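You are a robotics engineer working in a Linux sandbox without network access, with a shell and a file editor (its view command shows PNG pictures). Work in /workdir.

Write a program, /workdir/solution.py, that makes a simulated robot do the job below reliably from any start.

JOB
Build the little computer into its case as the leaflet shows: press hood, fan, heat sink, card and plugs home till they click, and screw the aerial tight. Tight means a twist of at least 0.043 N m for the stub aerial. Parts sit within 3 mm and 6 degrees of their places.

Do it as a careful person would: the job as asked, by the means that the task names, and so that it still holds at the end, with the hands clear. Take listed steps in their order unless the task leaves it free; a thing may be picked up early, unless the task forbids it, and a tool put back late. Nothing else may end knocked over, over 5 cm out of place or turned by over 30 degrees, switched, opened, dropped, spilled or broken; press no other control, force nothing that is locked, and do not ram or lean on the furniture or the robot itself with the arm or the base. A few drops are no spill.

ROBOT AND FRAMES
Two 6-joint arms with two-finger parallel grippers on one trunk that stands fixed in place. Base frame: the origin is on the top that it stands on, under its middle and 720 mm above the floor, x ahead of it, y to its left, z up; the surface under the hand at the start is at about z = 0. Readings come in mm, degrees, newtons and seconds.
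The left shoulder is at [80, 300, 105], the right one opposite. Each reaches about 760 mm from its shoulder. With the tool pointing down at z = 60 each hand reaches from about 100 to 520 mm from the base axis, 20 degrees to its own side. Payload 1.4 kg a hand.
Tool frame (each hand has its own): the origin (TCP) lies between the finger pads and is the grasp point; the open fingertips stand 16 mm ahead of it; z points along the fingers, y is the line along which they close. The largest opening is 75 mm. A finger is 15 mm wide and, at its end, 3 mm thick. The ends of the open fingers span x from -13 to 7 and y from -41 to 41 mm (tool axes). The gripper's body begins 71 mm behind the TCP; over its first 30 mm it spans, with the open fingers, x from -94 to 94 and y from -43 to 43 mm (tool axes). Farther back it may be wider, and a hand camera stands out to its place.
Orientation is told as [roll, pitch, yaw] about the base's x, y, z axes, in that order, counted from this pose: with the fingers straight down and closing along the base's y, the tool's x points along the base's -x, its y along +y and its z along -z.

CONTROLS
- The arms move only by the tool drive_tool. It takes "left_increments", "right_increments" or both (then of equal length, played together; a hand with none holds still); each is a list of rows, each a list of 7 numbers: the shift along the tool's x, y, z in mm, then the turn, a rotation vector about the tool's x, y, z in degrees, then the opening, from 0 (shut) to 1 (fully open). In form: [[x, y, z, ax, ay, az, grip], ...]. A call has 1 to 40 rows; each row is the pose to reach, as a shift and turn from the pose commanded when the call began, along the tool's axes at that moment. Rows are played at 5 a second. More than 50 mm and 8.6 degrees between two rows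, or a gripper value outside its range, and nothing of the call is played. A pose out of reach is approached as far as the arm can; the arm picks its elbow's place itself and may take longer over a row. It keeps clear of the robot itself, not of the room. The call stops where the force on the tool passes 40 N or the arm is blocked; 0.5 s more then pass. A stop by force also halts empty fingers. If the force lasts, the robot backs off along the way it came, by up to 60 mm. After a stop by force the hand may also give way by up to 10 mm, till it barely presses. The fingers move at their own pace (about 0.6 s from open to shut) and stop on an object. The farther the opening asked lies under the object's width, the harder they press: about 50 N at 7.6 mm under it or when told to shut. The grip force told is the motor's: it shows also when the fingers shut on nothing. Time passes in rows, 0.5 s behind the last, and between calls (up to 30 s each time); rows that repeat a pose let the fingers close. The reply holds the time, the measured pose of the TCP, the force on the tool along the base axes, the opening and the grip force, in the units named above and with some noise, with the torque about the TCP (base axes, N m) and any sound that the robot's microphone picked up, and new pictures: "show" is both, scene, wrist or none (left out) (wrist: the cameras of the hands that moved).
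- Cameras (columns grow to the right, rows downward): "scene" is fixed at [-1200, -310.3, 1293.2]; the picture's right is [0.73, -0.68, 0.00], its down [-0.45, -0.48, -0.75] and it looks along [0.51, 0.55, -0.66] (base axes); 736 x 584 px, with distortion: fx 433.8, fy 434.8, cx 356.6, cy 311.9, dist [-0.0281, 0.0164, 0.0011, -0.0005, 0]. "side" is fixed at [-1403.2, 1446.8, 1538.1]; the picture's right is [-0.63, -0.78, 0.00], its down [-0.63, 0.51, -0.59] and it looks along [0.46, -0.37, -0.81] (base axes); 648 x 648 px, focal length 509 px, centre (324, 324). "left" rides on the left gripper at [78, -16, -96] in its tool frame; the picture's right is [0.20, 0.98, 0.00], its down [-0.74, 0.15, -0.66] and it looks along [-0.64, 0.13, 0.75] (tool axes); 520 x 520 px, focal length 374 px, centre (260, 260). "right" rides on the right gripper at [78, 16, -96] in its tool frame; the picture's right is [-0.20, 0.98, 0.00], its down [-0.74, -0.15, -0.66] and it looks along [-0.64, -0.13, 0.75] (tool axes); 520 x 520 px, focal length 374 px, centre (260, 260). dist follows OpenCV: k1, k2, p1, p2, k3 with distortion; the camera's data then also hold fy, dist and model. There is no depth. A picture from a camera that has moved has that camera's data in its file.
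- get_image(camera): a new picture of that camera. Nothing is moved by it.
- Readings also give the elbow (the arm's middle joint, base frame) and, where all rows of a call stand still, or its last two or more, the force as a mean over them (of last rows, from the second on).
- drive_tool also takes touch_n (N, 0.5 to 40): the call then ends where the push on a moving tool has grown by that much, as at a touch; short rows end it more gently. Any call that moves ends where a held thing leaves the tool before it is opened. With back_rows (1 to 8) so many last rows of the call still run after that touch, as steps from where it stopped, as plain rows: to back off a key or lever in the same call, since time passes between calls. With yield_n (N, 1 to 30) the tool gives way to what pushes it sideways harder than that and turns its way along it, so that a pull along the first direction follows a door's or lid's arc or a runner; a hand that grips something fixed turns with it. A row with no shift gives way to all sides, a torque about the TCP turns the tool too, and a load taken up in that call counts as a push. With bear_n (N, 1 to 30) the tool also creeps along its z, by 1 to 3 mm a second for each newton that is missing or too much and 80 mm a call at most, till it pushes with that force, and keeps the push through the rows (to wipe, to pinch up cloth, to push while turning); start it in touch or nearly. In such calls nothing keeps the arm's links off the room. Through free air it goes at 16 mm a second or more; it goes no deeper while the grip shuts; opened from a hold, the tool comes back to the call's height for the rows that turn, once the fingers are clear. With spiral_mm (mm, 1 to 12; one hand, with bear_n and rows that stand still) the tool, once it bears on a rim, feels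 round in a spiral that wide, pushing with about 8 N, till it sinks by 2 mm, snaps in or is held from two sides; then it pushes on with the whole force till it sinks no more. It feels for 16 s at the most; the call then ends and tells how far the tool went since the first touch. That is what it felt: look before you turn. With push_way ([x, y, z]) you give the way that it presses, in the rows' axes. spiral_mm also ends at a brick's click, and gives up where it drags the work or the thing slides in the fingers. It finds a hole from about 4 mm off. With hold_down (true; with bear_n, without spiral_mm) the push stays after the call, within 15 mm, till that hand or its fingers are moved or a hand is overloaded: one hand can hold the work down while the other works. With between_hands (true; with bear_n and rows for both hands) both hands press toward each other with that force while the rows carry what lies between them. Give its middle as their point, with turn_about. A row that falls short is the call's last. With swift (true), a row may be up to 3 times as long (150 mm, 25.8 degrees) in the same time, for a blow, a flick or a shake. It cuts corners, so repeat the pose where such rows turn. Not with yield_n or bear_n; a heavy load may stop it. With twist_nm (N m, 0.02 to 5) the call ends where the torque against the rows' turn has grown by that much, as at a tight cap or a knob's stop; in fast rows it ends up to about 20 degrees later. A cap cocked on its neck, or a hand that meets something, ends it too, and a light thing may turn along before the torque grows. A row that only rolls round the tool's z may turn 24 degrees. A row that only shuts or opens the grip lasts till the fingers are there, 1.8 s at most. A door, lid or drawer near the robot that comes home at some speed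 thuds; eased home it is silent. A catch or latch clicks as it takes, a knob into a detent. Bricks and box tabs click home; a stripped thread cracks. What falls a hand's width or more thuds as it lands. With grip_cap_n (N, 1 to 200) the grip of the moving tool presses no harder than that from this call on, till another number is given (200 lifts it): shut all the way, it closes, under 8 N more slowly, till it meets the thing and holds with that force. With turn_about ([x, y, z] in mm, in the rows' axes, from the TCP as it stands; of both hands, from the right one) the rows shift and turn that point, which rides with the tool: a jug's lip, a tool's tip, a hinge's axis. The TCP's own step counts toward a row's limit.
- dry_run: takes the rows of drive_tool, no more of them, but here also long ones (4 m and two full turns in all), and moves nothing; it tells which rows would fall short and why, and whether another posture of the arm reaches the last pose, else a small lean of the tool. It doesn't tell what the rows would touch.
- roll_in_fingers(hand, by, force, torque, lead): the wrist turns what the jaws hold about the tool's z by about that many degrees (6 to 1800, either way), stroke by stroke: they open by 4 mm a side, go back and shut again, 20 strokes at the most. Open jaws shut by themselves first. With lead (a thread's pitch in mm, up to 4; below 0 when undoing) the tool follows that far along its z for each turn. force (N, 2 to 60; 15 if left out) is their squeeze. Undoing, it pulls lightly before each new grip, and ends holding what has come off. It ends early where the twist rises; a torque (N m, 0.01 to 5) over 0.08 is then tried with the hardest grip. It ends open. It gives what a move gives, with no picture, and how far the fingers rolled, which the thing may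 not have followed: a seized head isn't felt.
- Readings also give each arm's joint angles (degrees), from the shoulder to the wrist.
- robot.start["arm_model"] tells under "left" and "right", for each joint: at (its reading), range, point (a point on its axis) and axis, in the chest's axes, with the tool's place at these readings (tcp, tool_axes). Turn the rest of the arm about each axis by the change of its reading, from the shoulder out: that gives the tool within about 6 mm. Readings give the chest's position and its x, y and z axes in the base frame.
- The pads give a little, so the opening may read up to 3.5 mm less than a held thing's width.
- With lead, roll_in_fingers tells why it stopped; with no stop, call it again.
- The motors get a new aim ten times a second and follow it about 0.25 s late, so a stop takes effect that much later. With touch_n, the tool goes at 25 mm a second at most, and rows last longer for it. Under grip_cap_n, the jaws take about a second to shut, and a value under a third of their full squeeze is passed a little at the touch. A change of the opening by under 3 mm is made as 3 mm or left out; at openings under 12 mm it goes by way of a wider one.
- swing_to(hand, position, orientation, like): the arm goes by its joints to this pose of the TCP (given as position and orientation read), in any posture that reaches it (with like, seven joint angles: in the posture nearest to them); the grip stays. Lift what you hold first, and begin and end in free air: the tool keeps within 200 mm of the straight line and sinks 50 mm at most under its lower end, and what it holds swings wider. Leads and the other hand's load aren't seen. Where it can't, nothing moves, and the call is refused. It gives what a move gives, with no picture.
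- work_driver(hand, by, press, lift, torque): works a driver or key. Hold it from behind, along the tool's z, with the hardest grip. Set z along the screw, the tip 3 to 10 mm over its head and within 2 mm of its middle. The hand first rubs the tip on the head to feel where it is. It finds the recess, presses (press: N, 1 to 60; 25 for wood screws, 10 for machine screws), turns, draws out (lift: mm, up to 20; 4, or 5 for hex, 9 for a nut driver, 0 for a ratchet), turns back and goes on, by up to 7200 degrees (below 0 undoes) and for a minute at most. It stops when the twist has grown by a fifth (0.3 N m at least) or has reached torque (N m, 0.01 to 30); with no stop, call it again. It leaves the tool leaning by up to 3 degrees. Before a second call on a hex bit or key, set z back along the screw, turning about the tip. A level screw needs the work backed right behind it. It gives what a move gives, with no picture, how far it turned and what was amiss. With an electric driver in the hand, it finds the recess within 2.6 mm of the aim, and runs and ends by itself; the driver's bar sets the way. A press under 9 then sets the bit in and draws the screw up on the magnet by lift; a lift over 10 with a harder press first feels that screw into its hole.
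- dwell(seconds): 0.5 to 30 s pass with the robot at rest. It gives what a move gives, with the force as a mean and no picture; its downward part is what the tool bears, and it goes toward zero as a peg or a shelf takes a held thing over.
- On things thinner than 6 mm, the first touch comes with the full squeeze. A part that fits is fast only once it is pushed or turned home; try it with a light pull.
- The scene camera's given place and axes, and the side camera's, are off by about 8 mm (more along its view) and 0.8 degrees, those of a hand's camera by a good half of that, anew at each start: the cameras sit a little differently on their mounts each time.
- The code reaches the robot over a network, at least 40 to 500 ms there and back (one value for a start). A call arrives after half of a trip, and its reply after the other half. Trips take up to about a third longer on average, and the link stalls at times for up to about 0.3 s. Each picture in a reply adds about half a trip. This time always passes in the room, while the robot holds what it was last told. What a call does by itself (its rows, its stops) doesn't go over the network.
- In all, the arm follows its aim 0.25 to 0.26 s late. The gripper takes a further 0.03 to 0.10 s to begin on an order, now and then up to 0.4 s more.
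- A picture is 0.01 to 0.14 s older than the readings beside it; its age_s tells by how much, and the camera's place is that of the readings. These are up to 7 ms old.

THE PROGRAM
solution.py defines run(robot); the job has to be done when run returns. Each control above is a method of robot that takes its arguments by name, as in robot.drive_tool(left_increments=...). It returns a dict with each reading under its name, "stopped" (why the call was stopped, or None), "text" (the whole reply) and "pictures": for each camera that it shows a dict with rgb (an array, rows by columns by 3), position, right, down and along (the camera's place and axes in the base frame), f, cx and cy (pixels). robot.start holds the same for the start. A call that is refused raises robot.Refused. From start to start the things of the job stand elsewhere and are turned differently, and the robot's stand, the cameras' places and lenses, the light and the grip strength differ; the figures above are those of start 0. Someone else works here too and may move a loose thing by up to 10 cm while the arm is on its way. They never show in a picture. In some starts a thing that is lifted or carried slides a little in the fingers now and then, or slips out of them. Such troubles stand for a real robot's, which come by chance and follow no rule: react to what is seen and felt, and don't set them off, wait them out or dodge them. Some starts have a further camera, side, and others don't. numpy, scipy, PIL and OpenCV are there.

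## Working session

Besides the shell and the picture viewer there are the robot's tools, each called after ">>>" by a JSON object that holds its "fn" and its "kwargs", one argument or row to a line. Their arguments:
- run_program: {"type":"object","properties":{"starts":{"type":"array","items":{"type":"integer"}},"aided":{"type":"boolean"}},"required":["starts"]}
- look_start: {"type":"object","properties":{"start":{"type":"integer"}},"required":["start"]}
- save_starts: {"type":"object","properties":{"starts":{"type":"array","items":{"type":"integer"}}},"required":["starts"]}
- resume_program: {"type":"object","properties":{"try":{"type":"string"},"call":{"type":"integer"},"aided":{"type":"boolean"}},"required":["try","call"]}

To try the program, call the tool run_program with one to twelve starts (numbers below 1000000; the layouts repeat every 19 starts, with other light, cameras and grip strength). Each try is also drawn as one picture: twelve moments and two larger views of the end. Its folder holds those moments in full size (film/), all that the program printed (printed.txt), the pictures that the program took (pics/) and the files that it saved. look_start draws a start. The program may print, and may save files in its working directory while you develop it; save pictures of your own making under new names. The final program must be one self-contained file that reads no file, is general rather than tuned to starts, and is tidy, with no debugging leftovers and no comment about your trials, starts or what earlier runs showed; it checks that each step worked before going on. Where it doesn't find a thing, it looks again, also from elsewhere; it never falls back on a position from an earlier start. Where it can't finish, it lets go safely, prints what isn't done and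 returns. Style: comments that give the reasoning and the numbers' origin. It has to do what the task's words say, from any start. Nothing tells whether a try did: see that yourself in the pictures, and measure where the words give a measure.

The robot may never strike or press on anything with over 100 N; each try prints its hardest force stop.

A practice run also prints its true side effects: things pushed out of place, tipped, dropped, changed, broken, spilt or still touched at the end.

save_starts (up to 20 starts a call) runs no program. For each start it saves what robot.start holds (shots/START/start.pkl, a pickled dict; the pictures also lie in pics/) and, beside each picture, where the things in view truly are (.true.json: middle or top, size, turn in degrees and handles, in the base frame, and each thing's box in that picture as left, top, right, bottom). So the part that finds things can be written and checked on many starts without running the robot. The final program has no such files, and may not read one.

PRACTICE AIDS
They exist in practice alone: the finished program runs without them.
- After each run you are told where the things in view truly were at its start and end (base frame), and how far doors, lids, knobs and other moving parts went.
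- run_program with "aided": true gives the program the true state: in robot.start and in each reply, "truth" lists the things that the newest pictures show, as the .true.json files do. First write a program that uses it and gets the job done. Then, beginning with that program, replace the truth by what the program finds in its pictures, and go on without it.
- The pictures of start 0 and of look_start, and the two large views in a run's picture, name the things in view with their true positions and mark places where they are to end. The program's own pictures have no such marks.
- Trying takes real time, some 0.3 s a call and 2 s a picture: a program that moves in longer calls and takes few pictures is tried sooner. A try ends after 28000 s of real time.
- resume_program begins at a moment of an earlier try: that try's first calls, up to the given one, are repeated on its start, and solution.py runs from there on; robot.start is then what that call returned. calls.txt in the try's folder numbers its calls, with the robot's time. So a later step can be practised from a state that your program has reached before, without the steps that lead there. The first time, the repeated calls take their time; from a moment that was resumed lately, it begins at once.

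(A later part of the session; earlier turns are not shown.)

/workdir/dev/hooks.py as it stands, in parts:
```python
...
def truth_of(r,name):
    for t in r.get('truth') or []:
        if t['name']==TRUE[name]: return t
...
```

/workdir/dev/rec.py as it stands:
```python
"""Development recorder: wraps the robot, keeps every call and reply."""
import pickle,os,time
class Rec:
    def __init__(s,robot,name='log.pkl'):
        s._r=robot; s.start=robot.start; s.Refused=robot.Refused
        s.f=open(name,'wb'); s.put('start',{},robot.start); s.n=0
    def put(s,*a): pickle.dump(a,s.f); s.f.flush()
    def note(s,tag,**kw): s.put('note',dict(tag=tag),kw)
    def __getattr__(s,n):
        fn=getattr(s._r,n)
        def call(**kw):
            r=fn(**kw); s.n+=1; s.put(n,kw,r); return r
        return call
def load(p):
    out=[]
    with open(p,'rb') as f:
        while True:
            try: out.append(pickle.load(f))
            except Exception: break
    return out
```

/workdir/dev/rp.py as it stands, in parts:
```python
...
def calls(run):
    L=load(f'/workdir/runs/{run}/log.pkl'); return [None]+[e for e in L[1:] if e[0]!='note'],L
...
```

```bash
cd /workdir; cat src/p3_arm.py; cat dev/probe5.py dev/build.py dev/lg.sh dev/hooks.py
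```

```text
# ---------------------------------------------------------------------------------------------
# An arm as its motors read it.

class Arm:
    JOINTS = [0, 1, 3, 4, 5, 6]  # the third of the seven that are listed does not move
    # Friction stops each joint this far short of its aim. The amount repeats well, so a joint
    # that always arrives from the same side, aimed that much beyond, lands within 0.1 degrees.
    LAG = np.array([0.38, 0.95, 0.75, 0.58, 0.75, 0.6])
    # The sides to arrive from: those of a hand that sinks; the first and fifth cancel sideways.
    ARRIVE = np.array([1, 1, 1, -1, 1, 1])
    RUN_UP = np.array([0.7, 1.1, 1.1, 1.1, 1.0, 0.9])  # longer than a joint's jerk as it breaks loose
    JERK = 0.3  # a joint that breaks loose jumps about this far: smaller moves are left out
    STIFFNESS = np.array([1.4, 1.4, 1.4, 0.175, 0.175, 0.175])  # N m a degree, from lag and force readings

    def __init__(self, robot, side):
        self.robot, self.side = robot, side
        model, chest = robot.start["arm_model"][side], robot.start["chest position"]
        self.zero = np.array(model["at"])[self.JOINTS]
        self.points = np.array(model["point"])[self.JOINTS] + chest
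        self.axes = unit(np.array(model["axis"])[self.JOINTS])
        self.limits = np.array(model["range"], float)[self.JOINTS].T
        # Leaning back further or folding tighter, the arm would meet its own stand; at 12 degrees
        # the elbow is straight, and near that small moves of the tool need large ones of the joints.
        self.limits[0, 1], self.limits[:, 2], self.limits[1, 3] = -55, (22, 158), 86.5
        self.tool_at_zero = frame(np.transpose(model["tool_axes"]), np.add(model["tcp"], chest))
        self.clicks = 0
        self.read(robot.start)
        self.aim, self.doubt, self.grip = self.tool, 1.0, min(self.opening / WIDEST, 1)
        self.surprise = np.zeros(6)  #D

    def chain(self, joints):
        """The tool's pose, and a point and the axis of each joint."""
        m, points, axes = np.eye(4), [], []
        for point, axis, angle in zip(self.points, self.axes, joints - self.zero):
            points.append(carry(m, point))
            axes.append(m[:3, :3] @ axis)
            link = pose(turn=axis * angle)
            link[:3, 3] = point - link[:3, :3] @ point
            m = m @ link
        return m @ self.tool_at_zero, np.array(points), np.array(axes)

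    def forward(self, joints):
        return self.chain(joints)[0]

    def guess(self, goal):
        """Joint angles that point the arm at a pose, with the elbow up."""
        reach = goal[:2, 3] - self.points[0, :2]
        bearing, yaw = np.degrees(np.arctan2([reach[1], -goal[0, 1]], [reach[0], goal[1, 1]]))
        return np.array([bearing, 0, 0, 0, 0, wrap(bearing - yaw)]) * self.axes[0, 2] + (0, 20, 90, 70, 90, 0)

    def solve(self, goal, seed=None, margin=None):
        """Joint angles for a pose, or None. With a margin they keep so far inside their
        limits, and the tool leans as much as that needs."""
        joints, weights = np.array(self.guess(goal) if seed is None else seed, float), np.array([1, 1, 1, 0.5, 0.5, 0.5])
        for _ in range(25):
            tool, points, axes = self.chain(joints)
            error = weights * (np.kron(np.eye(2), tool[:3, :3]) @ diff(tool, goal))
            slopes = weights[:, None] * np.c_[np.radians(np.cross(axes, tool[:3, 3] - points)), axes].T
            held, allowed = np.zeros(6), np.zeros(6)
            for _ in range(1 if margin is None else 3):
                move = np.linalg.solve(slopes.T @ slopes + np.diag(0.002 + held), slopes.T @ error + held * allowed)
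                move *= 25 / max(np.abs(move).max(), 25)
                if margin is not None:
                    clipped = np.clip(joints + move, self.limits[0] + margin, self.limits[1] - margin) - joints
                    over = np.abs(clipped - move) > 1e-6
                    held[over], allowed[over] = 1e4, clipped[over]
            joints += move
            if np.abs(move).max() < 0.01:
                return joints if norm(error[:3]) < (0.1 if margin is None else 5) else None
        return None

    def slack(self, joints):
        """How far the joints stay from their limits, their lag allowed for."""
        return -np.inf if joints is None else (np.minimum(joints - self.limits[0], self.limits[1] - joints) - self.LAG).min()

    def read(self, reply):
        self.reply = reply
        self.clicks += any(line.startswith("heard") and ("snap" in line or "click" in line) for line in reply["text"].splitlines())
        roll, pitch, yaw = reply[self.side + "_orientation"]
        turned = flat(yaw=yaw) @ pose(turn=(0, pitch, 0)) @ pose(turn=(roll, 0, 0))
        self.tool = pose(reply[self.side + "_position"]) @ turned @ DOWN
        listed = np.array(reply[self.side + "_joint angles"])[self.JOINTS]
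        solved = self.solve(self.tool, listed)  # the pose is told more finely than the angles
        self.joints = listed if solved is None else solved
        self.opening = reply[self.side + "_opening"]

    def push(self):
        """The upward force on the tool; friction alone shows as up to 4 N."""
        return self.reply[self.side + "_ft_force"][2]

    def aimed(self):
        joints = self.solve(self.aim, self.joints)
        return self.joints if joints is None else joints

    def rows(self, poses):
        rows = [np.zeros(6)]
        for goal in poses:
            row = diff(self.aim, goal)
            # Beyond half a turn, the rotation vector must go on growing and not flip round.
            row[3:] = min(row[3:], row[3:] - 360 * unit(row[3:]), key=lambda turn: norm(turn - rows[-1][3:]))
            rows.append(row)
        return {self.side + "_increments": [row.tolist() + [self.grip] for row in rows[1:]]}

    def passes(self, poses):
        """Asks the arm whether it could play these poses, clear of its stops and of the robot itself."""
        some = poses[::-int(np.ceil(len(poses) / 40))][::-1]
        try:
            return "fall short" not in self.robot.dry_run(**self.rows(some))["text"]
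        except self.robot.Refused:
            return False

    def drive(self, poses, grip=None, **options):
        """Plays the poses as rows; tells whether all were played. Rows count from the pose last
        commanded, which is not told, so it is kept in aim, and guessed anew after any stop."""
        if any(goal is not self.aim for goal in poses) and not self.passes(poses):
            print("   DRY", self.robot.dry)  #D
            raise Trouble(f"the {self.side} arm would fall short")
        self.grip = self.grip if grip is None else float(np.clip(grip, 0, 1))
        show = options.pop("show", "none")
        for first in range(0, len(poses), 40):
            part = poses[first:first + 40]
            options["show"] = show if first + 40 >= len(poses) else "none"
            try:
                self.read(self.robot.drive_tool(**self.rows(part), **options))
            except self.robot.Refused as refusal:
                raise Trouble(f"a move was refused: {refusal}") from refusal
            self.aim = part[-1]
            if self.reply["stopped"] or "out of reach" in self.reply["text"]:
                self.aim, self.doubt = self.tool, 1.0
                return False
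        return True

    def steady(self):
        """Makes the aim certain again: a swing sets it, even one to where the tool already is."""
        place = {key: self.reply[f"{self.side}_{key}"] for key in ("position", "orientation")}
        try:
            tool = self.tool
            self.read(self.robot.swing_to(hand=self.side, like=self.reply[self.side + "_joint angles"], **place))
            self.aim, self.doubt = tool, 0.1
        except self.robot.Refused:
            self.doubt = 1.0

    def between(self, start, end, stride, turn):
        count = 1
        while True:
            way = np.linspace(start, end, count + 1)
            tools = [self.forward(joints) for joints in way]
            steps = np.array([diff(a, b) for a, b in zip(tools, tools[1:])])
            excess = max(norm(steps[:, :3]).max() / stride, norm(steps[:, 3:]).max() / turn)
            if excess <= 1:
                return list(way[1:])
            count = max(count + 1, int(count * excess))

    def through(self, stops, stride=45, turn=8.2):
        """Joint angles from the first stop through the others, that move the tool by at most
        stride mm and turn degrees each (a row may have 50 and 8.6)."""
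        return [joints for start, end in zip(stops, stops[1:]) for joints in self.between(start, end, stride, turn)]

    def follow(self, way, exact=False, **options):
        """Plays joint angles through free air. Where the joints end, less the lag that their
        last motion leaves, shows what was really commanded. That is averaged into aim: each
        ending scatters by 0.15 degrees, and the lag changes by 0.3 over 30 degrees of travel."""
        expected = self.joints
        for joints in way:
            expected = np.clip(expected, joints - self.LAG, joints + self.LAG)
        doubt = self.doubt + min(norm(way[-1] - self.joints) / 100, 0.4) ** 2 + 0.003
        if not self.drive([self.forward(joints) for joints in way], **options):
            return False
        gain = 0 if self.push() > 6 else doubt / (doubt + (0.15 if exact else 0.5) ** 2)
        self.surprise = self.joints - expected  #D
        self.aim, self.doubt = self.forward(way[-1] + gain * (self.joints - expected)), doubt * (1 - gain)
        return True

    def leading(self, way):
        """Rows for a way that starts where the joints are. Each joint is aimed ahead by its lag from
        the first row on, so that all of them start together."""
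        moves = np.diff(way, axis=0)
        ahead = self.LAG * np.clip(3 * moves / (np.abs(moves).mean(0) + 1e-9), -1, 1)
        return np.where(np.abs(moves).sum(0) > self.JERK, way[1:] + ahead, way[0])

    def rates(self, joints, point):
        """How a point of the tool moves with each joint, in mm a degree."""
        tool, points, axes = self.chain(joints)
        return np.radians(np.cross(axes, carry(tool, point) - points))

    def load(self, joints, point, force):
        """How far beyond these angles to aim, for the joints' springs to press straight down with
        this force at a point of the tool. (An aim that only lies deeper would tilt the soft wrist.)"""
        return -force * np.degrees(self.rates(joints, point)[:, 2]) / 1000 / self.STIFFNESS

    def swing(self, joints, point, drop):
        """The joint angles after the shoulder alone has lowered a point of the tool by drop."""
        return joints - np.eye(6)[1] * drop / self.rates(joints, point)[1, 2]

    def landing(self, joints, point):
        """The rows that bring every joint to its angle from the usual side. Some run-ups are
        lengthened, so that the given point of the tool comes straight down."""
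        sideways = (self.ARRIVE[:, None] * self.rates(joints, point))[:, :2].T
        longer = nnls(np.r_[sideways, np.diag([0.5, 9, 9, 0.3, 0.3, 9])], np.r_[-sideways @ self.RUN_UP, np.zeros(6)])[0]
        run_up = self.ARRIVE * (self.RUN_UP + longer)
        rows = [-run_up - self.ARRIVE * self.LAG] * 2 + [self.ARRIVE * self.LAG - left * run_up for left in (0.85, 0.4, 0, 0)]
        return list(np.clip(joints + rows, self.limits[0] + 2, self.limits[1] - 2))


# ---------------------------------------------------------------------------------------------
# What is known: a tree of frames with one covariance over all of them (an error-state Kalman
# filter). A part hangs from the table, a hand or another part; a camera from its hand.

class Belief:
    # What a joint's gear gives under the hand's weight, in degrees for each mm of its lever.
    SAG = np.array([0, 0.0009, 0.0009, 0.006, 0.006, 0])
    BIAS = np.array([1.2, 1.2, 1.2, 1.5, 1.5, 2.5])  # the readings' lasting errors
    STRAY = np.array([0.12, 0.12, 0.12, 0.2, 0.2, 0.2])  # and those that change with the posture

    def __init__(self, arms):
        self.arms, self.slots, self.cov = arms, {}, np.zeros((0, 0))
        self.parent, self.local, self.errors, self.posture = {}, {}, {}, {}
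        for side, arm in arms.items():
            self.put(side + " foot", "table", pose(arm.points[0]), (4, 4, 2, 0.5, 0.5, 0.5))
            camera = arm.robot.start["pictures"][side]
            mount = inv(arm.tool) @ frame(np.c_[camera["right"], camera["down"], camera["along"]], camera["position"])
            self.put(side + " eye", side, mount, (2.5, 2.5, 5.5, 0.35, 0.35, 0.35))
            for kind, spread in (("bias", self.BIAS), ("stray", self.STRAY)):
                self.renew((side, kind), spread)
                self.errors[side, kind] = np.zeros(6)
            self.posture[side] = arm.joints

    def renew(self, key, spread):
        if key not in self.slots:
            self.slots[key] = slice(len(self.cov), len(self.cov) + 6)
            self.cov = np.pad(self.cov, (0, 6))
        self.cov[self.slots[key]] = self.cov[:, self.slots[key]] = 0
        self.loosen(key, spread)

    def loosen(self, key, spread):
        """Adds doubt: six standard deviations, or a covariance."""
        self.cov[self.slots[key], self.slots[key]] += np.diag(np.square(spread)) if np.ndim(spread) == 1 else spread

    def put(self, name, parent, local, spread):
        self.parent[name], self.local[name] = parent, local
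        self.renew(name, spread)

    def attach(self, name, parent):
        """Hangs a frame from another parent, where it is."""
        local, slopes = self.relative(parent, name)
        change = np.eye(len(self.cov))
        change[self.slots[name]] = slopes
        self.parent[name], self.local[name], self.cov = parent, local, change @ self.cov @ change.T

    def offsets(self, side, joints):
        tool, points, axes = self.arms[side].chain(joints)
        levers = (np.cross(carry(tool, np.array([-35, 0, -100])) - points, (0, 0, -1)) * axes).sum(1)
        return self.errors[side, "bias"] + self.errors[side, "stray"] + self.SAG * levers

    def stand(self, side):
        return self.local[side + " foot"] @ pose(-self.arms[side].points[0])

    def tool_at(self, side, joints):
        """Where the tool truly is when the joints read so."""
        return self.stand(side) @ self.arms[side].forward(joints + self.offsets(side, joints))

    def joints_for(self, side, goal, seed=None, margin=None):
        """What the joints must read for the tool to be truly at the goal, or None."""
        arm, goal = self.arms[side], inv(self.stand(side)) @ goal
        joints = arm.solve(goal, seed)
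        if margin is None:
            return None if joints is None else joints - self.offsets(side, joints - self.offsets(side, joints))
        near = seed if joints is None else joints
        return arm.solve(goal @ inv(arm.forward(near + self.offsets(side, near))) @ arm.forward(near), seed, margin)

    def where(self, name):
        if name == "table":
            return np.eye(4)
        if name in self.arms:
            return self.tool_at(name, self.arms[name].joints)
        return self.where(self.parent[name]) @ self.local[name]

    def slopes(self, name):
        """How the frame moves, in the table's axes, with each number of the state."""
        if name == "table":
            return np.zeros((6, len(self.cov)))
        if name in self.arms:
            out, (_, points, axes) = self.slopes(name + " foot"), self.arms[name].chain(self.arms[name].joints)
            out[:, self.slots[name, "bias"]] = out[:, self.slots[name, "stray"]] = np.c_[np.radians(np.cross(points, axes)), axes].T
        else:
            out = self.slopes(self.parent[name])
            out[:, self.slots[name]] = adjoint(self.where(name))
        return out

    def relative(self, a, b):
        """The pose of b in a, and how it moves with the state."""
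        at = self.where(b)
        return inv(self.where(a)) @ at, adjoint(inv(at)) @ (self.slopes(b) - self.slopes(a))

    def moved(self, side):
        """The passing errors fade over some 40 degrees of motion, and new ones come."""
        joints, key = self.arms[side].joints, (side, "stray")
        kept = np.exp(-norm(joints - self.posture[side]) / 40 - 0.02)
        self.errors[key] *= kept
        self.cov[self.slots[key]] *= kept
        self.cov[:, self.slots[key]] *= kept
        self.loosen(key, self.STRAY * np.sqrt(1 - kept ** 2))
        self.posture[side] = joints

    def learn(self, eye, name, fit, floor):
        """Takes in a fit. No fit is better than the shape's sizes are: floor is its least covariance."""
        at, slopes = self.relative(eye, name)
        soften = np.linalg.inv(np.eye(6) + fit.info @ floor)
        info, evidence = soften @ fit.info, soften @ (fit.info @ diff(at, fit.at) + fit.pull)
        gain = self.cov @ slopes.T @ np.linalg.inv(np.eye(6) + info @ slopes @ self.cov @ slopes.T)
        change = gain @ evidence
        self.cov -= gain @ info @ slopes @ self.cov
        self.cov = (self.cov + self.cov.T) / 2
        for key, slot in self.slots.items():
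            if key in self.local:
                self.local[key] = self.local[key] @ step(change[slot])
            else:
                self.errors[key] += change[slot]
        for side, arm in self.arms.items():
            # The wrist's pitch cannot be aimed over 86.5 degrees, and may stick where it truly is at 88.
            arm.limits[1, 3] = min(86.5, 88 - self.errors[side, "bias"][3])
"""The whole job, with the fingers opened in mid-carry once for each of the chosen parts."""
import sys,time,random; sys.path.insert(0,'/workdir/dev')
from hooks import *
NAMES=open('/workdir/dev/drop_names.txt').read().strip().split(',')
def run(robot):
    quiet(); robot=Log(robot); job=Job(robot); install(job); job.begin(); b=job.belief
    todo=set(NAMES); follow0=Arm.follow
    def follow(arm,way,exact=False,**o):
        name=job.held[arm.side]
        if name in todo and len(way)>=8 and not exact and norm(arm.forward(way[-1])[:2,3]-arm.tool[:2,3])>40:
            todo.discard(name); k=random.randint(2,min(len(way)-2,14))
            rows=arm.rows([arm.forward(j) for j in way[:k+3]]); key=arm.side+'_increments'
            for r in rows[key][k:]: r[6]=(job.hold.width+4)/75
            arm.read(robot.drive_tool(**rows)); arm.grip=0; arm.steady(); arm.drive([arm.aim]*3,grip=0)
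            print('DROP',name,b.tool_at(arm.side,way[k])[:3,3].round())
            raise Trouble('dropped on purpose')
        return follow0(arm,way,exact,**o)
    Arm.follow=follow; out=[]
    for part in [p for p in PARTS.values() if p.host]:
        n0=robot.n
        try: job.install(part); out.append(f'{part.name[:4]} ok {robot.n-n0}')
        except Trouble as e:
            print('Giving up:',e); out.append(f'{part.name[:4]} FAIL {robot.n-n0}'); job.finish()
            if part.name=='board' or any(job.held.values()): break
        if part.name=='hood' and 'hood' not in job.seated: break
    job.finish(); print('END',robot.n,robot.last.get('time_s'),time.process_time(),flush=True); say(*out,sep=' | ')
"""python build.py [dev|final]"""
import glob,sys
src=''.join(open(f).read() for f in sorted(glob.glob('/workdir/src/p*.py')))
open('/workdir/dev/main.py','w').write(src)
mode=sys.argv[1] if len(sys.argv)>1 else ''
if mode=='final':
    open('/workdir/solution.py','w').write(''.join(l for l in src.splitlines(True) if not l.rstrip().endswith('#D')))
if mode=='dev':
    open('/workdir/solution.py','w').write("import sys; sys.path.insert(0,'/workdir/dev')\nfrom hooks import dev_run as run\n")
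#!/bin/bash
grep -a "^PLAN\|^DROP\|^FOUND\|^Trouble\|^Giving\|^While\|^STATE.*done\|^SCREWED\|^RETRY\|^END\|force" /workdir/runs/$1/verbose.txt | grep -v "  stroke\|^  " | cut -c1-${2:-150} | uniq -c | sed 's/^ *1 //'
"""Development hooks: logs, overlays, truth-based finding."""
import sys,os,time,pickle; sys.path.insert(0,'/workdir/dev')
import main
from viz import *
from rec import Rec
REAL=sys.stdout
def quiet(): sys.stdout=open('verbose.txt','w',buffering=1)
def say(*a,**k): print(*a); print(*a,file=REAL,flush=True,**k)
TRUE={'base':'case base','holder':'plug holder','board':'computer board','heat sink':'heat sink','card':'servo card','hood':'case hood','fan':'cooling fan','aerial':'stub aerial','receiver':'trackball receiver','stick':'memory stick'}
def extra(r): return [l for l in r['text'].split('\n') if not l.startswith(('left_','right_','chest','time','head','stops so far')) and 'joints allow' not in l and 'mean force' not in l]
def truth_of(r,name):
    for t in r.get('truth') or []:
        if t['name']==TRUE[name]: return t
class Log(Rec):
    def __getattr__(s,n):
        fn=Rec.__getattr__(s,n)
        def call(**kw):
            r=fn(**kw); s.last=r if 'time_s' in r else s.__dict__.get('last',r); s.dry=r['text'] if n=='dry_run' else s.__dict__.get('dry'); e=extra(r) if 'text' in r else []
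            if (e and n not in('get_image','dry_run')) or r.get('stopped'): print(f'   [{s.n} {n} t={r.get("time_s")}]',r.get('stopped'),e,flush=True)
            return r
        return call
def install(job):
    os.makedirs('ov',exist_ok=True)
    cls=type(job); see0=cls.see; look0=cls.look
    def see(self,side,picture,name,*a,**k):
        t=time.process_time(); before=self.belief.local[name]
        ok=see0(self,side,picture,name,*a,**k); _,fit,others,at=self.last
        print(f'   see {self.robot.n} {name} {fit.score:.2f} px {fit.pixels:.0f} innov',diff(at,fit.at) if fit.score else None,'own',diff(before,self.belief.local[name]),f'{time.process_time()-t:.2f}s',{True:'',False:'FAIL',None:'HIDDEN'}[ok],flush=True)
        self._items.append((PARTS[name].shape,fit.at if fit.score else at,others)); self._txt+=f'\n{name} {fit.score:.2f}'; self._pic=picture
        self.robot.note('fit',name=name,side=side,at=fit.at,score=fit.score,info=fit.info,joints=self.arms[side].joints,world=self.belief.where(name))
        return ok
    def look(self,side,*names,**k):
        self._items=[]; self._txt=f'{self.robot.n}'
        out=look0(self,side,*names,**k)
        if self._items: cv2.imwrite(f'ov/{self.robot.n:03d}.jpg',draw(self._pic,self._items,size=760,text=self._txt,pad=25),[1,92])
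        return out
    cls.see=see; cls.look=look; job._items=[]; job._txt=''
def save(job,tag):
    rob=job.robot; job.robot=None
    rep={}
    for h,a in job.arms.items(): a.robot=None; rep[h]=a.reply; a.reply=None
    st={k:v for k,v in job.__dict__.items() if k not in('last','_items','_pic')}
    pickle.dump(st,open(f'state_{rob.n:03d}_{tag}.pkl','wb'))
    job.robot=rob
    for h,a in job.arms.items(): a.robot=rob; a.reply=rep[h]
    print('STATE',rob.n,tag,'t',rob.last.get('time_s'),'cpu',round(time.process_time(),1),flush=True)
def restore(robot,path):
    job=Job.__new__(Job); job.__dict__.update(pickle.load(open(path,'rb'))); job.robot=robot
    robot.n=int(os.path.basename(path).split('_')[1])
    for a in job.arms.values():
        a.robot=robot; a.reply=dict(robot.start); a.reply['pictures']={}
    robot.last=robot.start
    return job
class Stop(Exception): pass
STOP_AT=()
def mark(self,job,tag):
    save(job,tag)
    if tag in STOP_AT: raise Stop
Log.mark=mark
def spotted(self,search,fit):
    print('  spot',self.n,[(round(search.evidence(f),1),round(f.score,2),carry(search.eye@f.at,search.shape.middle).round().tolist(),round(tilt_of(search.eye@f.at))) for f in search.fits[:2]],flush=True)
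    cv2.imwrite(f'ov/{self.n:03d}.jpg',draw(search.picture,[(search.shape,fit.at,search.others)] if fit.score else [],scale=1.5,box=(0,0,520,520),text=f'{self.n} {search.evidence(fit):.1f}'),[1,88])
Log.spotted=spotted
def truth(self,name):
    t=truth_of(self.last,name); return t and (t['centre'],t['tilt'])
Log.truth=truth
def summary():
    L=open('verbose.txt').read().split('\n')
    n=lambda k: sum(l.lstrip().startswith(k) for l in L)
    out=[l[:150] for l in L if l.startswith(('Trouble','Giving','While','Not done','Done'))]
    print('plans',*[(lambda w:w[-5][0]+w[-1])(l.split(' tilt')[0].split())+('T' if 'table' in l else '') for l in L if l.startswith('PLAN')],'| retry',*[l[6:10] for l in L if l.startswith('RETRY')],'| wide',*[l.split()[1][:4] for l in L if l.lstrip().startswith('WIDE')],'|',*out,file=REAL)
def dev_run(robot):
    quiet(); robot=Log(robot)
    job0=main.Job.__init__
    def init(self,r): job0(self,r); install(self)
    main.Job.__init__=init
    try: main.run(robot)
    except Stop: print('Giving up: stopped for development')
    finally:
        print('END',robot.n,robot.last.get('time_s'),time.process_time(),flush=True); summary()
```

```bash
cd /workdir; dev/lg.sh 034_start250 | head -40; echo; dev/lg.sh 034_start251 | head -40; ls runs/034_start250/*.pkl runs/034_start251/*.pkl; cat dev/rp.py; cat dev/lay.txt | head -40
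```

```text
PLAN board right 25.7 0 base 0.0
DROP board [312.  11. 147.]
Trouble with the board: dropped on purpose.
FOUND board [330. -19.  30.] 15 11.7 ([328.0, -15.0, 29.0], 15)
PLAN board left 16 7 base -4.7
STATE 146 boar_done t 177.0 cpu 37.6
     12 Trouble with the heat sink: no hand can bring the heat sink to its place.
Giving up: the heat sink has failed twelve times
PLAN card right 4.7 0 board 0.0
DROP card [ 289. -140.  127.]
Trouble with the card: dropped on purpose.
FOUND card [ 280. -160.   13.] 0 1.0 ([279.0, -157.0, 13.0], 0)
PLAN card right 4.7 0 board 0.0
STATE 1242 card_done t 1085.4 cpu 189.4
PLAN hood left 58.7 0 table 0.0
DROP hood [377. 141. 140.]
Trouble with the hood: dropped on purpose.
FOUND hood [381. 138.  25.] 0 2.7 ([378.0, 143.0, 22.0], 0)
PLAN hood right 58.7 20 table -6.2
Trouble with the hood: no free way for the right arm.
PLAN hood left 58.7 0 table -7.0
PLAN hood right 58.7 0 base -3.5
Trouble with the hood: the hood is not where it was.
PLAN hood right 58.7 0 base -3.5
STATE 1577 hood_done t 1398.9 cpu 258.6
PLAN fan right 34 0 hood -5.0
DROP fan [328. -82. 103.]
Trouble with the fan: dropped on purpose.
FOUND fan [333. -81.  63.] 0 55.3 ([332.0, -77.0, 62.0], 0)
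PLAN fan right 34 0 hood -5.0
STATE 1662 fan_done t 1498.8 cpu 280.0
PLAN aerial right 10.8 0 board -3.1
DROP aerial [ 353. -230.  143.]
Trouble with the aerial: dropped on purpose.
FOUND aerial [ 392. -268.    7.] 90 1.9 ([392.0, -264.0, 6.0], 90)
PLAN aerial right 10.8 105 table -21.0 tilt 90
FOUND aerial [ 391. -313.    8.] 92 2.6 ([392.0, -308.0, 6.0], 90)
PLAN aerial right 10.8 42 board -16.8
     12 RETRY aerial
Trouble with the aerial: the aerial does not go in.

PLAN board left 25.7 0 base 0.0
DROP board [159. -32. 100.]
Trouble with the board: dropped on purpose.
FOUND board [158. -60.  33.] 0 24.4 ([156.0, -58.0, 32.0], 0)
PLAN board right 25.7 0 base -0.0
STATE 141 boar_done t 208.0 cpu 42.9
PLAN heat sink left 22 0 board -5.7
DROP heat sink [287.  42. 123.]
Trouble with the heat sink: dropped on purpose.
FOUND heat sink [253.  65.  13.] 90 1.7 ([248.0, 69.0, 11.0], 90)
PLAN heat sink left 22 42 table -14.1 tilt 3
PLAN heat sink right 22 0 board -5.7
STATE 322 heat_done t 414.5 cpu 82.1
PLAN card left 33 0 board 0.0
Trouble with the card: the card is not where it was.
PLAN card right 4.7 0 board 0.0
Trouble with the card: the card is not where it was.
PLAN card right 4.7 0 board 0.0
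Trouble with the card: the card is not where it was.
PLAN card right 4.7 0 board 0.0
Trouble with the card: the card is not where it was.
PLAN card right 4.7 0 board 0.0
Trouble with the card: the card is not where it was.
PLAN card right 4.7 0 board 0.0
Trouble with the card: the card is not where it was.
PLAN card right 4.7 0 board 0.0
Trouble with the card: the card is not where it was.
PLAN card right 4.7 0 board 0.0
Trouble with the card: the card is not where it was.
PLAN card right 4.7 0 board 0.0
Trouble with the card: the card is not where it was.
PLAN card right 4.7 0 board 0.0
Trouble with the card: the card is not where it was.
PLAN card right 4.7 0 board 0.0
Trouble with the card: the card is not where it was.
PLAN card right 4.7 0 board 0.0
Trouble with the card: the card is not where it was.
Giving up: the card has failed twelve times
PLAN hood left 58.7 10 base -4.0
DROP hood [384. 178. 142.]
runs/034_start250/log.pkl
runs/034_start250/state_049_surveyed.pkl
runs/034_start250/state_076_boar_picked.pkl
runs/034_start250/state_083_dropped.pkl
runs/034_start250/state_1177_card_picked.pkl
runs/034_start250/state_1184_dropped.pkl
runs/034_start250/state_121_boar_picked.pkl
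runs/034_start250/state_1221_card_picked.pkl
runs/034_start250/state_1242_card_done.pkl
runs/034_start250/state_1292_hood_picked.pkl
runs/034_start250/state_1298_dropped.pkl
runs/034_start250/state_1367_hood_picked.pkl
runs/034_start250/state_1438_hood_picked.pkl
runs/034_start250/state_146_boar_done.pkl
runs/034_start250/state_1546_hood_picked.pkl
runs/034_start250/state_1577_hood_done.pkl
runs/034_start250/state_1597_fan_picked.pkl
runs/034_start250/state_1604_dropped.pkl
runs/034_start250/state_1641_fan_picked.pkl
runs/034_start250/state_1662_fan_done.pkl
runs/034_start250/state_1682_aeri_picked.pkl
runs/034_start250/state_1689_dropped.pkl
runs/034_start250/state_1766_aeri_picked.pkl
runs/034_start250/state_1829_aeri_picked.pkl
runs/034_start250/state_2102_aeri_picked.pkl
runs/034_start250/state_2412_aeri_picked.pkl
runs/034_start250/state_2478_aeri_picked.pkl
runs/034_start250/state_2768_aeri_picked.pkl
runs/034_start250/state_3096_aeri_picked.pkl
runs/034_start250/state_3283_aeri_picked.pkl
runs/034_start250/state_3377_rece_picked.pkl
runs/034_start250/state_3384_dropped.pkl
runs/034_start250/state_3469_rece_picked.pkl
runs/034_start250/state_3545_rece_picked.pkl
runs/034_start250/state_3584_rece_picked.pkl
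runs/034_start250/state_3610_rece_done.pkl
runs/034_start250/state_3644_stic_picked.pkl
runs/034_start250/state_3651_dropped.pkl
runs/034_start250/state_3813_stic_picked.pkl
runs/034_start250/state_3956_stic_picked.pkl
runs/034_start250/state_3995_stic_picked.pkl
runs/034_start250/state_4056_stic_picked.pkl
runs/034_start250/state_4082_stic_done.pkl
runs/034_start251/log.pkl
runs/034_start251/state_049_surveyed.pkl
runs/034_start251/state_074_boar_picked.pkl
runs/034_start251/state_080_dropped.pkl
runs/034_start251/state_1059_hood_picked.pkl
runs/034_start251/state_1065_dropped.pkl
runs/034_start251/state_1104_hood_picked.pkl
runs/034_start251/state_1127_hood_done.pkl
runs/034_start251/state_1152_fan_picked.pkl
runs/034_start251/state_1158_dropped.pkl
runs/034_start251/state_1206_fan_picked.pkl
runs/034_start251/state_1228_fan_done.pkl
runs/034_start251/state_123_boar_picked.pkl
runs/034_start251/state_1248_aeri_picked.pkl
runs/034_start251/state_1255_dropped.pkl
runs/034_start251/state_141_boar_done.pkl
runs/034_start251/state_1460_aeri_picked.pkl
runs/034_start251/state_1479_aeri_done.pkl
runs/034_start251/state_1580_rece_picked.pkl
runs/034_start251/state_1587_dropped.pkl
runs/034_start251/state_161_heat_picked.pkl
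runs/034_start251/state_1675_rece_picked.pkl
runs/034_start251/state_167_dropped.pkl
runs/034_start251/state_1790_rece_picked.pkl
runs/034_start251/state_1829_rece_picked.pkl
runs/034_start251/state_1852_rece_done.pkl
runs/034_start251/state_1872_stic_picked.pkl
runs/034_start251/state_1879_dropped.pkl
runs/034_start251/state_2185_stic_picked.pkl
runs/034_start251/state_2224_stic_picked.pkl
runs/034_start251/state_2247_stic_done.pkl
runs/034_start251/state_262_heat_picked.pkl
runs/034_start251/state_301_heat_picked.pkl
runs/034_start251/state_322_heat_done.pkl
import sys,pickle,os; sys.path.insert(0,'/workdir/dev')
from viz import *; from rec import load
import main
def calls(run):
    L=load(f'/workdir/runs/{run}/log.pkl'); return [None]+[e for e in L[1:] if e[0]!='note'],L
def state(run,fn):
    job=Job.__new__(Job); job.__dict__.update(pickle.load(open(f'/workdir/runs/{run}/{fn}','rb'))); return job
def feed(job,side,rep):
    job.arms[side].read(rep); return job.picture(side)
== start 0 ['scene', 'right', 'left', 'side'] [398.1, 294.8, 106.8] [398.3, -294.3, 124.9] [-0.0, 0.0, 105.0]
   case base              [347.0, 18.0, 12.0] [150.0, 100.0, 23.0] -91.0 0 [0.0, 23.0] 
   computer board         [77.0, 140.0, 9.0] [88.0, 56.0, 17.0] 129.0 0 [0.0, 17.0] 
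   heat sink              [415.0, 247.0, 9.0] [22.0, 22.0, 18.0] -121.0 0 [0.0, 18.0] 
   servo card             [214.0, 29.0, 13.0] [33.0, 8.0, 25.0] 20.0 0 [0.0, 25.0] 
   case hood              [297.0, 203.0, 22.0] [118.0, 59.0, 44.0] 93.0 0 [0.0, 44.0] 
   cooling fan            [159.0, -54.0, 8.0] [34.0, 34.0, 15.0] -70.0 0 [0.0, 15.0] 
   stub aerial            [311.0, -218.0, 58.0] [12.0, 12.0, 92.0] -99.0 0 [12.0, 104.0] 
   trackball receiver     [272.0, -209.0, 37.0] [18.0, 8.0, 49.0] -99.0 0 [12.0, 61.0] 
   memory stick           [281.0, -154.0, 41.0] [18.0, 8.0, 57.0] -99.0 0 [12.0, 69.0] 
   wrist rest             [307.0, 430.0, 12.0] [120.0, 38.0, 24.0] 0.0 0 [0.0, 24.0] 
   plug holder            [296.0, -185.0, 11.0] [110.0, 80.0, 22.0] -99.0 0 [0.0, 22.0] 
   small dish             [232.0, 345.0, 11.0] [66.0, 66.0, 22.0] -90.0 0 [0.0, 22.0] 
   trackball ball         [221.0, -330.0, 25.0] [40.0, 40.0, 40.0] 10.0 0 [5.0, 45.0] 
   small dish             [221.0, -330.0, 11.0] [66.0, 66.0, 22.0] -92.0 0 [0.0, 22.0] 
   leaflet                [533.0, -109.0, 118.0] [420.0, 235.0, 236.0] -90.0 0 [0.0, 236.0] 
   key cap                [347.0, 520.0, 8.0] [26.0, 26.0, 15.0] -90.0 0 [0.0, 15.0] 
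== start 1 ['scene', 'right', 'left', 'side'] [397.6, 293.6, 117.7] [397.8, -294.6, 125.0] [0.0, -0.1, 105.2]
   case base              [288.0, -62.0, 12.0] [150.0, 100.0, 23.0] -103.0 0 [0.0, 23.0] 
   computer board         [90.0, 26.0, 9.0] [88.0, 56.0, 17.0] -87.0 0 [0.0, 17.0] 
   heat sink              [249.0, 114.0, 9.0] [22.0, 22.0, 18.0] 117.0 0 [0.0, 18.0] 
   servo card             [148.0, -135.0, 13.0] [33.0, 8.0, 25.0] 64.0 0 [0.0, 25.0] 
   case hood              [355.0, 101.0, 22.0] [118.0, 59.0, 44.0] 152.0 0 [0.0, 44.0] 
   cooling fan            [166.0, -46.0, 8.0] [34.0, 34.0, 15.0] -168.0 0 [0.0, 15.0] 
   stub aerial            [243.0, -259.0, 58.0] [12.0, 12.0, 92.0] -104.0 0 [12.0, 104.0] 
   memory stick           [218.0, -193.0, 41.0] [18.0, 8.0, 57.0] -104.0 0 [12.0, 69.0] 
   trackball ball         [354.0, -361.0, 25.0] [40.0, 40.0, 40.0] 16.0 0 [5.0, 45.0] 
   small dish             [354.0, -361.0, 11.0] [66.0, 66.0, 22.0] -86.0 0 [0.0, 22.0] 
   wrist rest             [307.0, 380.0, 12.0] [120.0, 38.0, 24.0] 0.0 0 [0.0, 24.0] 
   small dish             [232.0, 295.0, 11.0] [66.0, 66.0, 22.0] -90.0 0 [0.0, 22.0] 
   key cap                [347.0, 470.0, 8.0] [26.0, 26.0, 15.0] -90.0 0 [0.0, 15.0] 
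   plug holder            [231.0, -225.0, 11.0] [110.0, 80.0, 22.0] -104.0 0 [0.0, 22.0] 
   resin ball             [427.0, 535.0, 33.0] [52.0, 52.0, 52.0] -90.0 0 [7.0, 59.0] 
   ball rest              [427.0, 535.0, 6.0] [48.0, 48.0, 12.0] -90.0 0 [0.0, 12.0] 
== start 2 ['scene', 'right', 'left', 'side'] [398.0, 294.3, 115.3] [398.2, -294.2, 123.9] [-0.0, -0.1, 105.0]
   case base              [305.0, 17.0, 12.0] [150.0, 100.0, 23.0] -1.0 0 [0.0, 23.0] 
   computer board         [170.0, 184.0, 9.0] [88.0, 56.0, 17.0] -71.0 0 [0.0, 17.0] 
   heat sink              [117.0, 58.0, 9.0] [22.0, 22.0, 18.0] -34.0 0 [0.0, 18.0] 
   servo card             [350.0, -176.0, 13.0] [33.0, 8.0, 25.0] 155.0 0 [0.0, 25.0] 
   case hood              [450.0, 308.0, 22.0] [118.0, 59.0, 44.0] 88.0 0 [0.0, 44.0] 
```

```bash
cd /workdir; grep -a -n "PLAN card" runs/034_start251/verbose.txt | head -3; n=$(grep -a -n "PLAN card" runs/034_start251/verbose.txt | head -1 | cut -d: -f1); sed -n "$n,$((n+75))p" runs/034_start251/verbose.txt | cut -c1-220; echo ------; n=$(grep -a -n "boar_done" runs/034_start250/verbose.txt | head -1 | cut -d: -f1); sed -n "$n,$((n+40))p" runs/034_start250/verbose.txt | cut -c1-220; grep -A16 "== start 3 " dev/lay.txt
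```

```text
234:PLAN card left 33 0 board 0.0
288:PLAN card right 4.7 0 board 0.0
343:PLAN card right 4.7 0 board 0.0
PLAN card left 33 0 board 0.0
   see 334 card 0.00 px 502 innov [-0.05 -0.26  0.08 -0.05  0.01  0.  ] own [0. 0. 0. 0. 0. 0.] 0.09s FAIL
Trouble with the card: the card is not where it was.
   sight base 0.89 0.68 [153. -57.  -1.]
   sight holder 0.91 0.75 [ 311. -144.   -2.]
   sight card 0.59 0.00 [105.  50. 401.]
   sight fan 0.84 0.81 [338. -38.  -0.]
   sight base 0.94 0.66 [157. -58.   2.]
   sight holder 0.93 0.68 [ 310. -143.   -1.]
   sight card 0.83 0.39 [391. -11.  -0.]
   sight fan 0.89 0.81 [339. -38.  -0.]
   sight base 0.80 0.77 [157. -59.   1.]
   sight card 0.90 0.35 [391.  -9.  -0.]
   sight hood 0.78 0.76 [400. 255.   0.]
   sight fan 0.92 0.80 [338. -38.  -1.]
   sight base 0.51 0.07 [320. 457.   0.]
   sight holder 0.48 0.04 [384. 499.  -0.]
   sight card 0.60 0.32 [390. 297.  -0.]
   sight hood 0.95 0.77 [400. 258.   1.]
   sight base 0.46 0.04 [261. 474.   0.]
   sight holder 0.53 0.14 [319. 499.  -0.]
   sight card 0.57 0.21 [389. 293.  -0.]
   sight hood 0.93 0.78 [399. 255.   1.]
   sight holder 0.89 0.72 [ 308. -145.   -3.]
   sight card 0.90 0.30 [391.  -8.   0.]
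   sight hood 0.87 0.76 [401. 256.   2.]
   sight fan 0.93 0.78 [338. -38.  -0.]
   sight base 0.47 0.01 [289. 109.   0.]
   sight holder 0.68 0.00 [267. 332. 350.]
   sight card 0.79 0.29 [388.  -2.   0.]
   sight hood 0.91 0.75 [398. 258.   1.]
   sight fan 0.89 0.72 [339. -38.  -0.]
   sight base 0.50 0.13 [140. -85.   0.]
   sight card 0.58 0.00 [109. -64. 384.]
   sight fan 0.62 0.00 [109. -64. 384.]
   sight base 0.81 0.75 [156. -59.   2.]
   sight card 0.73 0.43 [391. -12.   0.]
   sight fan 0.80 0.80 [338. -37.  -0.]
   sight base 0.96 0.71 [156. -61.   2.]
   sight holder 0.69 0.84 [ 310. -143.   -4.]
   sight card 0.83 0.28 [392. -11.  -0.]
   sight fan 0.87 0.84 [338. -37.  -0.]
   sight card 0.61 0.19 [ 340. -375.    0.]
   sight base 0.47 0.05 [  61. -249.    1.]
   sight holder 0.76 0.69 [ 309. -142.   -3.]
   sight card 0.64 0.36 [ 313. -366.    0.]
   sight holder 0.78 0.83 [ 309. -143.   -5.]
   sight card 0.83 0.30 [393. -11.   0.]
   sight fan 0.89 0.84 [338. -37.  -0.]
   sight base 0.50 0.04 [ 257. -189.    0.]
   sight holder 0.73 0.86 [ 310. -142.   -3.]
   sight card 0.85 0.20 [376. -27.  -0.]
   sight fan 0.93 0.80 [339. -37.  -0.]
SWAY 0.7
PLAN card right 4.7 0 board 0.0
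   see 395 card 0.30 px 590 innov [-0.15 -4.7   0.24 -0.22 -0.24 -0.25] own [0. 0. 0. 0. 0. 0.] 0.09s FAIL
Trouble with the card: the card is not where it was.
   sight base 0.90 0.69 [154. -59.  -2.]
   sight holder 0.90 0.76 [ 311. -143.   -2.]
   sight card 0.62 0.00 [106.  50. 399.]
   sight fan 0.81 0.82 [339. -37.  -0.]
   sight base 0.94 0.66 [157. -58.   2.]
   sight holder 0.94 0.67 [ 310. -143.   -1.]
   sight card 0.82 0.37 [379.  -7.   0.]
   sight fan 0.90 0.81 [339. -37.  -0.]
   sight base 0.80 0.79 [157. -59.   2.]
   sight card 0.89 0.36 [391.  -9.  -0.]
   sight hood 0.77 0.70 [390. 258.  -1.]
   sight fan 0.93 0.76 [335. -33.  -1.]
   sight base 0.53 0.19 [329. 427.  -1.]
   sight holder 0.48 0.16 [377. 454.   0.]
   sight card 0.59 0.32 [390. 298.  -0.]
   sight hood 0.95 0.77 [400. 259.  -0.]
   sight base 0.46 0.10 [294. 521.  -0.]
   sight holder 0.54 0.10 [372. 451.  -0.]
   sight card 0.57 0.22 [389. 292.  -0.]
------
STATE 146 boar_done t 177.0 cpu 37.6
Trouble with the heat sink: no hand can bring the heat sink to its place.
   sight base 0.76 0.89 [326. -65.  -1.]
   sight holder 0.89 0.73 [ 298. -305.   -1.]
   sight heat sink 0.90 0.44 [ 132. -243.   -0.]
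   sight card 0.87 0.59 [ 254. -203.   -0.]
   sight fan 0.98 0.85 [ 181. -154.   -0.]
   sight base 0.89 0.79 [330. -63.   0.]
   sight heat sink 0.75 0.19 [ 184. -145.    0.]
   sight card 0.73 0.66 [ 255. -204.   -0.]
   sight hood 0.66 0.37 [422. 127.   0.]
   sight fan 0.97 0.85 [ 181. -154.   -0.]
   sight base 0.57 0.34 [342. -25.   2.]
   sight card 0.56 0.22 [359. 142.   0.]
   sight hood 0.89 0.79 [381. 139.   2.]
   sight base 0.53 0.13 [321. 441.  -0.]
   sight holder 0.47 0.05 [378. 436.   1.]
   sight heat sink 0.56 0.18 [260. 319.  -0.]
   sight card 0.57 0.31 [341. 184.   0.]
   sight hood 0.67 0.14 [391. 184.   2.]
   sight holder 0.58 0.18 [325. 459.   3.]
   sight heat sink 0.61 0.00 [289. 224. 360.]
   sight card 0.58 0.00 [289. 224. 360.]
   sight hood 0.67 0.04 [378. 195.  -4.]
   sight base 0.92 0.84 [326. -64.  -1.]
   sight heat sink 0.81 0.00 [275. 194. 398.]
   sight card 0.59 0.39 [381.  84.  -0.]
   sight hood 0.97 0.79 [381. 138.   2.]
   sight fan 0.88 0.00 [275. 194. 399.]
   sight base 0.88 0.84 [329. -63.  -1.]
   sight heat sink 0.56 0.12 [262. 319.  -0.]
   sight card 0.81 0.21 [214. 407.  -0.]
   sight hood 0.97 0.71 [380. 138.   1.]
   sight base 0.48 0.31 [372. -10.  -0.]
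   sight heat sink 0.86 0.00 [103. -59. 392.]
   sight card 0.61 0.29 [389.  77.  -0.]
   sight hood 0.76 0.71 [379. 137.  -1.]
   sight base 0.77 0.62 [331. -65.  -3.]
   sight heat sink 0.86 0.00 [215. -92. 398.]
   sight card 0.61 0.30 [395.  82.  -0.]
   sight hood 0.76 0.16 [378. 103.  -1.]
== start 3 ['scene', 'right', 'left', 'side'] [397.4, 294.0, 117.4] [397.1, -295.2, 125.0] [0.2, -0.0, 105.0]
   case base              [328.0, -59.0, 12.0] [150.0, 100.0, 23.0] 72.0 0 [0.0, 23.0] 
   computer board         [212.0, 98.0, 9.0] [88.0, 56.0, 17.0] 114.0 0 [0.0, 17.0] 
   servo card             [255.0, -199.0, 13.0] [33.0, 8.0, 25.0] -174.0 0 [0.0, 25.0] 
   case hood              [377.0, 143.0, 22.0] [118.0, 59.0, 44.0] -61.0 0 [0.0, 44.0] 
   cooling fan            [182.0, -151.0, 8.0] [34.0, 34.0, 15.0] -61.0 0 [0.0, 15.0] 
   stub aerial            [321.0, -328.0, 58.0] [12.0, 12.0, 92.0] -86.0 0 [12.0, 104.0] 
   trackball receiver     [281.0, -329.0, 37.0] [18.0, 8.0, 49.0] -86.0 0 [12.0, 61.0] 
   memory stick           [277.0, -273.0, 41.0] [18.0, 8.0, 57.0] -86.0 0 [12.0, 69.0] 
   wrist rest             [307.0, 330.0, 12.0] [120.0, 38.0, 24.0] 0.0 0 [0.0, 24.0] 
   plug holder            [299.0, -300.0, 11.0] [110.0, 80.0, 22.0] -86.0 0 [0.0, 22.0] 
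   key cap                [347.0, 420.0, 8.0] [26.0, 26.0, 15.0] -90.0 0 [0.0, 15.0] 
   trackball ball         [331.0, -426.0, 25.0] [40.0, 40.0, 40.0] 39.0 0 [5.0, 45.0] 
   small dish             [331.0, -426.0, 11.0] [66.0, 66.0, 22.0] -63.0 0 [0.0, 22.0] 
   leaflet                [552.0, -179.0, 118.0] [420.0, 235.0, 236.0] -87.0 0 [0.0, 236.0] 
   small dish             [232.0, 245.0, 11.0] [66.0, 66.0, 22.0] -90.0 0 [0.0, 22.0] 
   key switch             [287.0, 435.0, 11.0] [14.0, 14.0, 21.0] -90.0 0 [0.0, 21.0] 
```

```bash
cd /workdir/dev; cat > _t.py <<'E'
from rp import *
from hooks import truth_of
for run,name,n in (('034_start251','card',340),('034_start250','heat sink',200)):
    C,L=calls(run); last=None
    for i in range(1,n):
        r=C[i][2]
        if not isinstance(r,dict): continue
        t=truth_of(r,name)
        if t:
            k=(tuple(t['centre']),t['tilt'],t.get('turn'))
            if k!=last: print(run,i,C[i][0],k, r.get('left_position'),r.get('right_position')); last=k
E
python _t.py; cd ..; n=$(grep -a -n "DROP heat" runs/034_start251/verbose.txt | head -1 | cut -d: -f1); sed -n "$n,234p" runs/034_start251/verbose.txt | grep -av "^   s" | cut -c1-200; for r in runs/0*_start*; do s=${r##*start}; if [ $((s%19)) = 3 ] && [ -f $r/verbose.txt ]; then echo $r $(grep -a "PLAN heat" $r/verbose.txt | head -3); fi; done
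```

```text
034_start251 1 dry_run ((314.0, 73.0, 13.0), 0, None) None None
034_start251 163 drive_tool ((381.0, -2.0, 3.0), 97, None) [244.9, -7.7, 127.1] [261.1, -355.5, 164.1]
034_start250 1 dry_run ((133.0, -240.0, 9.0), 0, None) None None
DROP heat sink [287.  42. 123.]
Trouble with the heat sink: dropped on purpose.
STATE 167 dropped t 239.4 cpu 44.8
  spot 173 [(np.float64(2.1), 0.82, [257.0, 67.0, 10.0], 79), (np.float64(1.8), 0.77, [255.0, 66.0, 14.0], 81)]
  spot 176 [(0.0, 0.0, [257.0, 56.0, 175.0], 125), (np.float64(-0.1), 0.29, [283.0, -80.0, 36.0], 90)]
  spot 179 [(np.float64(3.0), 0.49, [255.0, 65.0, 8.0], 89), (np.float64(3.0), 0.56, [255.0, 62.0, 6.0], 102)]
  spot 182 [(np.float64(4.6), 0.67, [259.0, 68.0, 7.0], 79), (np.float64(4.4), 0.67, [259.0, 68.0, 6.0], 79)]
  spot 185 [(np.float64(4.4), 0.67, [252.0, 64.0, 9.0], 111), (np.float64(4.3), 0.65, [250.0, 62.0, 11.0], 109)]
  examined [ 9.7  9.7 11.9] [(array([255.,  65.,   8.]), 89), (array([259.,  68.,   7.]), 79), (array([252.,  64.,   9.]), 111)]
FOUND heat sink [253.  65.  13.] 90 1.7 ([248.0, 69.0, 11.0], 90)
SWAY 0.7
PLAN heat sink left 22 42 table -14.1 tilt 3
  hover [ -2.17   5.73 -94.3   -3.92   3.48  -1.9 ] [ 0.38  0.19 -0.18  0.34 -0.29  0.2 ]
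  hover [-2.18  0.13 -0.59 -0.05 -0.64 -0.12] [-0.02  0.1  -0.24  0.12 -0.5  -0.17]
  hover [ 1.56 -1.32  0.04 -0.09  0.12 -0.43] [-0.1  -0.11  0.41 -0.26  0.17  0.28]
  down [ 0.86 -0.42 -0.49  0.31  0.19 -0.84] [-0.02  0.31 -0.51  0.93 -0.06  0.26] [2.5, 2.7, 5.3]
   WIDE heat sink
  lifted 21.4 [ 0.12  0.31 -0.37  0.15 -0.56 -0.25] [ 0.11 -0.2   0.51 -0.54  0.18 -0.05]
STATE 262 heat_picked t 338.8 cpu 76.2
  set down 2 [ 0.5 -1.1  0.8 -0.5  0.2  0.1] 10.7
  relaxed [-0.3, 0.5, -0.6]
SWAY 0.7
PLAN heat sink right 22 0 board -5.7
  hover [ -1.01   7.13 -60.91  -0.32  -0.69   0.72] [ 0.45 -0.22  0.34 -0.14 -1.2   0.5 ]
  hover [ 5.32 -0.58 -0.95 -0.18  0.6   0.07] [-0.44  0.05 -0.24  0.44  0.56 -0.35]
  hover [-0.41  0.5   0.34  0.11  0.02 -0.21] [ 0.11 -0.25  0.47 -0.33  0.04 -0.11]
  down [-0.23  0.   -0.86  0.12 -0.1  -0.24] [-0.07 -0.28  0.16 -0.1  -0.1  -0.06] [-0.6, -0.9, 2.3]
  lifted 21.4 [ 0.35 -0.24 -0.1  -0.16 -0.04 -0.13] [-0.06  0.98  0.17 -0.21  0.01 -0.16]
STATE 301 heat_picked t 389.1 cpu 80.0
  offset heat sink [ 2.14  2.3  59.4  -0.42 -0.47  0.22] [True, True] True [-0.07  0.15  0.24 -0.32 -0.1  -0.14] [2.4, 3.2, 1.7] 393.9
  miss [ 11.98  -3.85   2.48  -8.39 -11.06  -0.03]
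  offset heat sink [-0.21  0.53 18.66 -0.28  0.2  -0.28] [True, True] True [-0.25  0.14 -0.08 -0.02 -0.22 -0.18] [0.5, -0.2, 2.2] 397.5
  miss [ 3.44 -1.84  0.53 -2.34 -2.63 -0.35]
  offset heat sink [-0.56  0.4   8.34  0.74  0.85  0.07] [True, True] True [ 0.06 -0.17  0.15 -0.03  0.09  0.06] [1.3, 0.3, 1.8] 400.4
  miss [ 0.61 -0.35  0.14  0.14  0.01  0.05]
  offset heat sink [-1.7   0.57  8.18  0.52  0.75  0.15] [True, True] True [ 0.09  0.24 -0.19  0.1  -0.   -0.06] [0.2, -0.2, 1.5] 403.5
  miss [-0.58 -0.15  0.14 -0.06 -0.05  0.13]
  offset heat sink [ 0.02 -0.07  0.7  -0.06 -0.71  0.01] [True, True] True [ 0.09  0.24 -0.19  0.1  -0.   -0.06] [0.5, -2.2, 5.2] 406.2
  DIPPED heat sink [0. 0.] [ 0.  -0.1  0.7 -0.1 -0.7  0. ]
   [317 drive_tool t=409.0] None ['heard: snap']
  press 20 [0.7, 0.5, 22.8] [ 0.1  0.4  0.1 -0.3 -0.5  0.1]
  relaxed [0.6, -1.4, 1.4]
  settled heat sink True [-0.3  0.  -0.5  0.   0.4 -0.2]
STATE 322 heat_done t 414.5 cpu 82.1
SWAY 0.7
PLAN card left 33 0 board 0.0
runs/019_start41
runs/021_start60 PLAN heat sink left 22 8.0 board -3.7 PLAN heat sink left 22 12.0 board -7.7 PLAN heat sink left 22 16.0 board -11.7
runs/025_start79 PLAN heat sink right 22 28 table -3.5 PLAN heat sink right 22 0 board 4.2
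runs/028_start212 PLAN heat sink right 22 28 table -15.3
runs/030_start231
runs/034_start250
```

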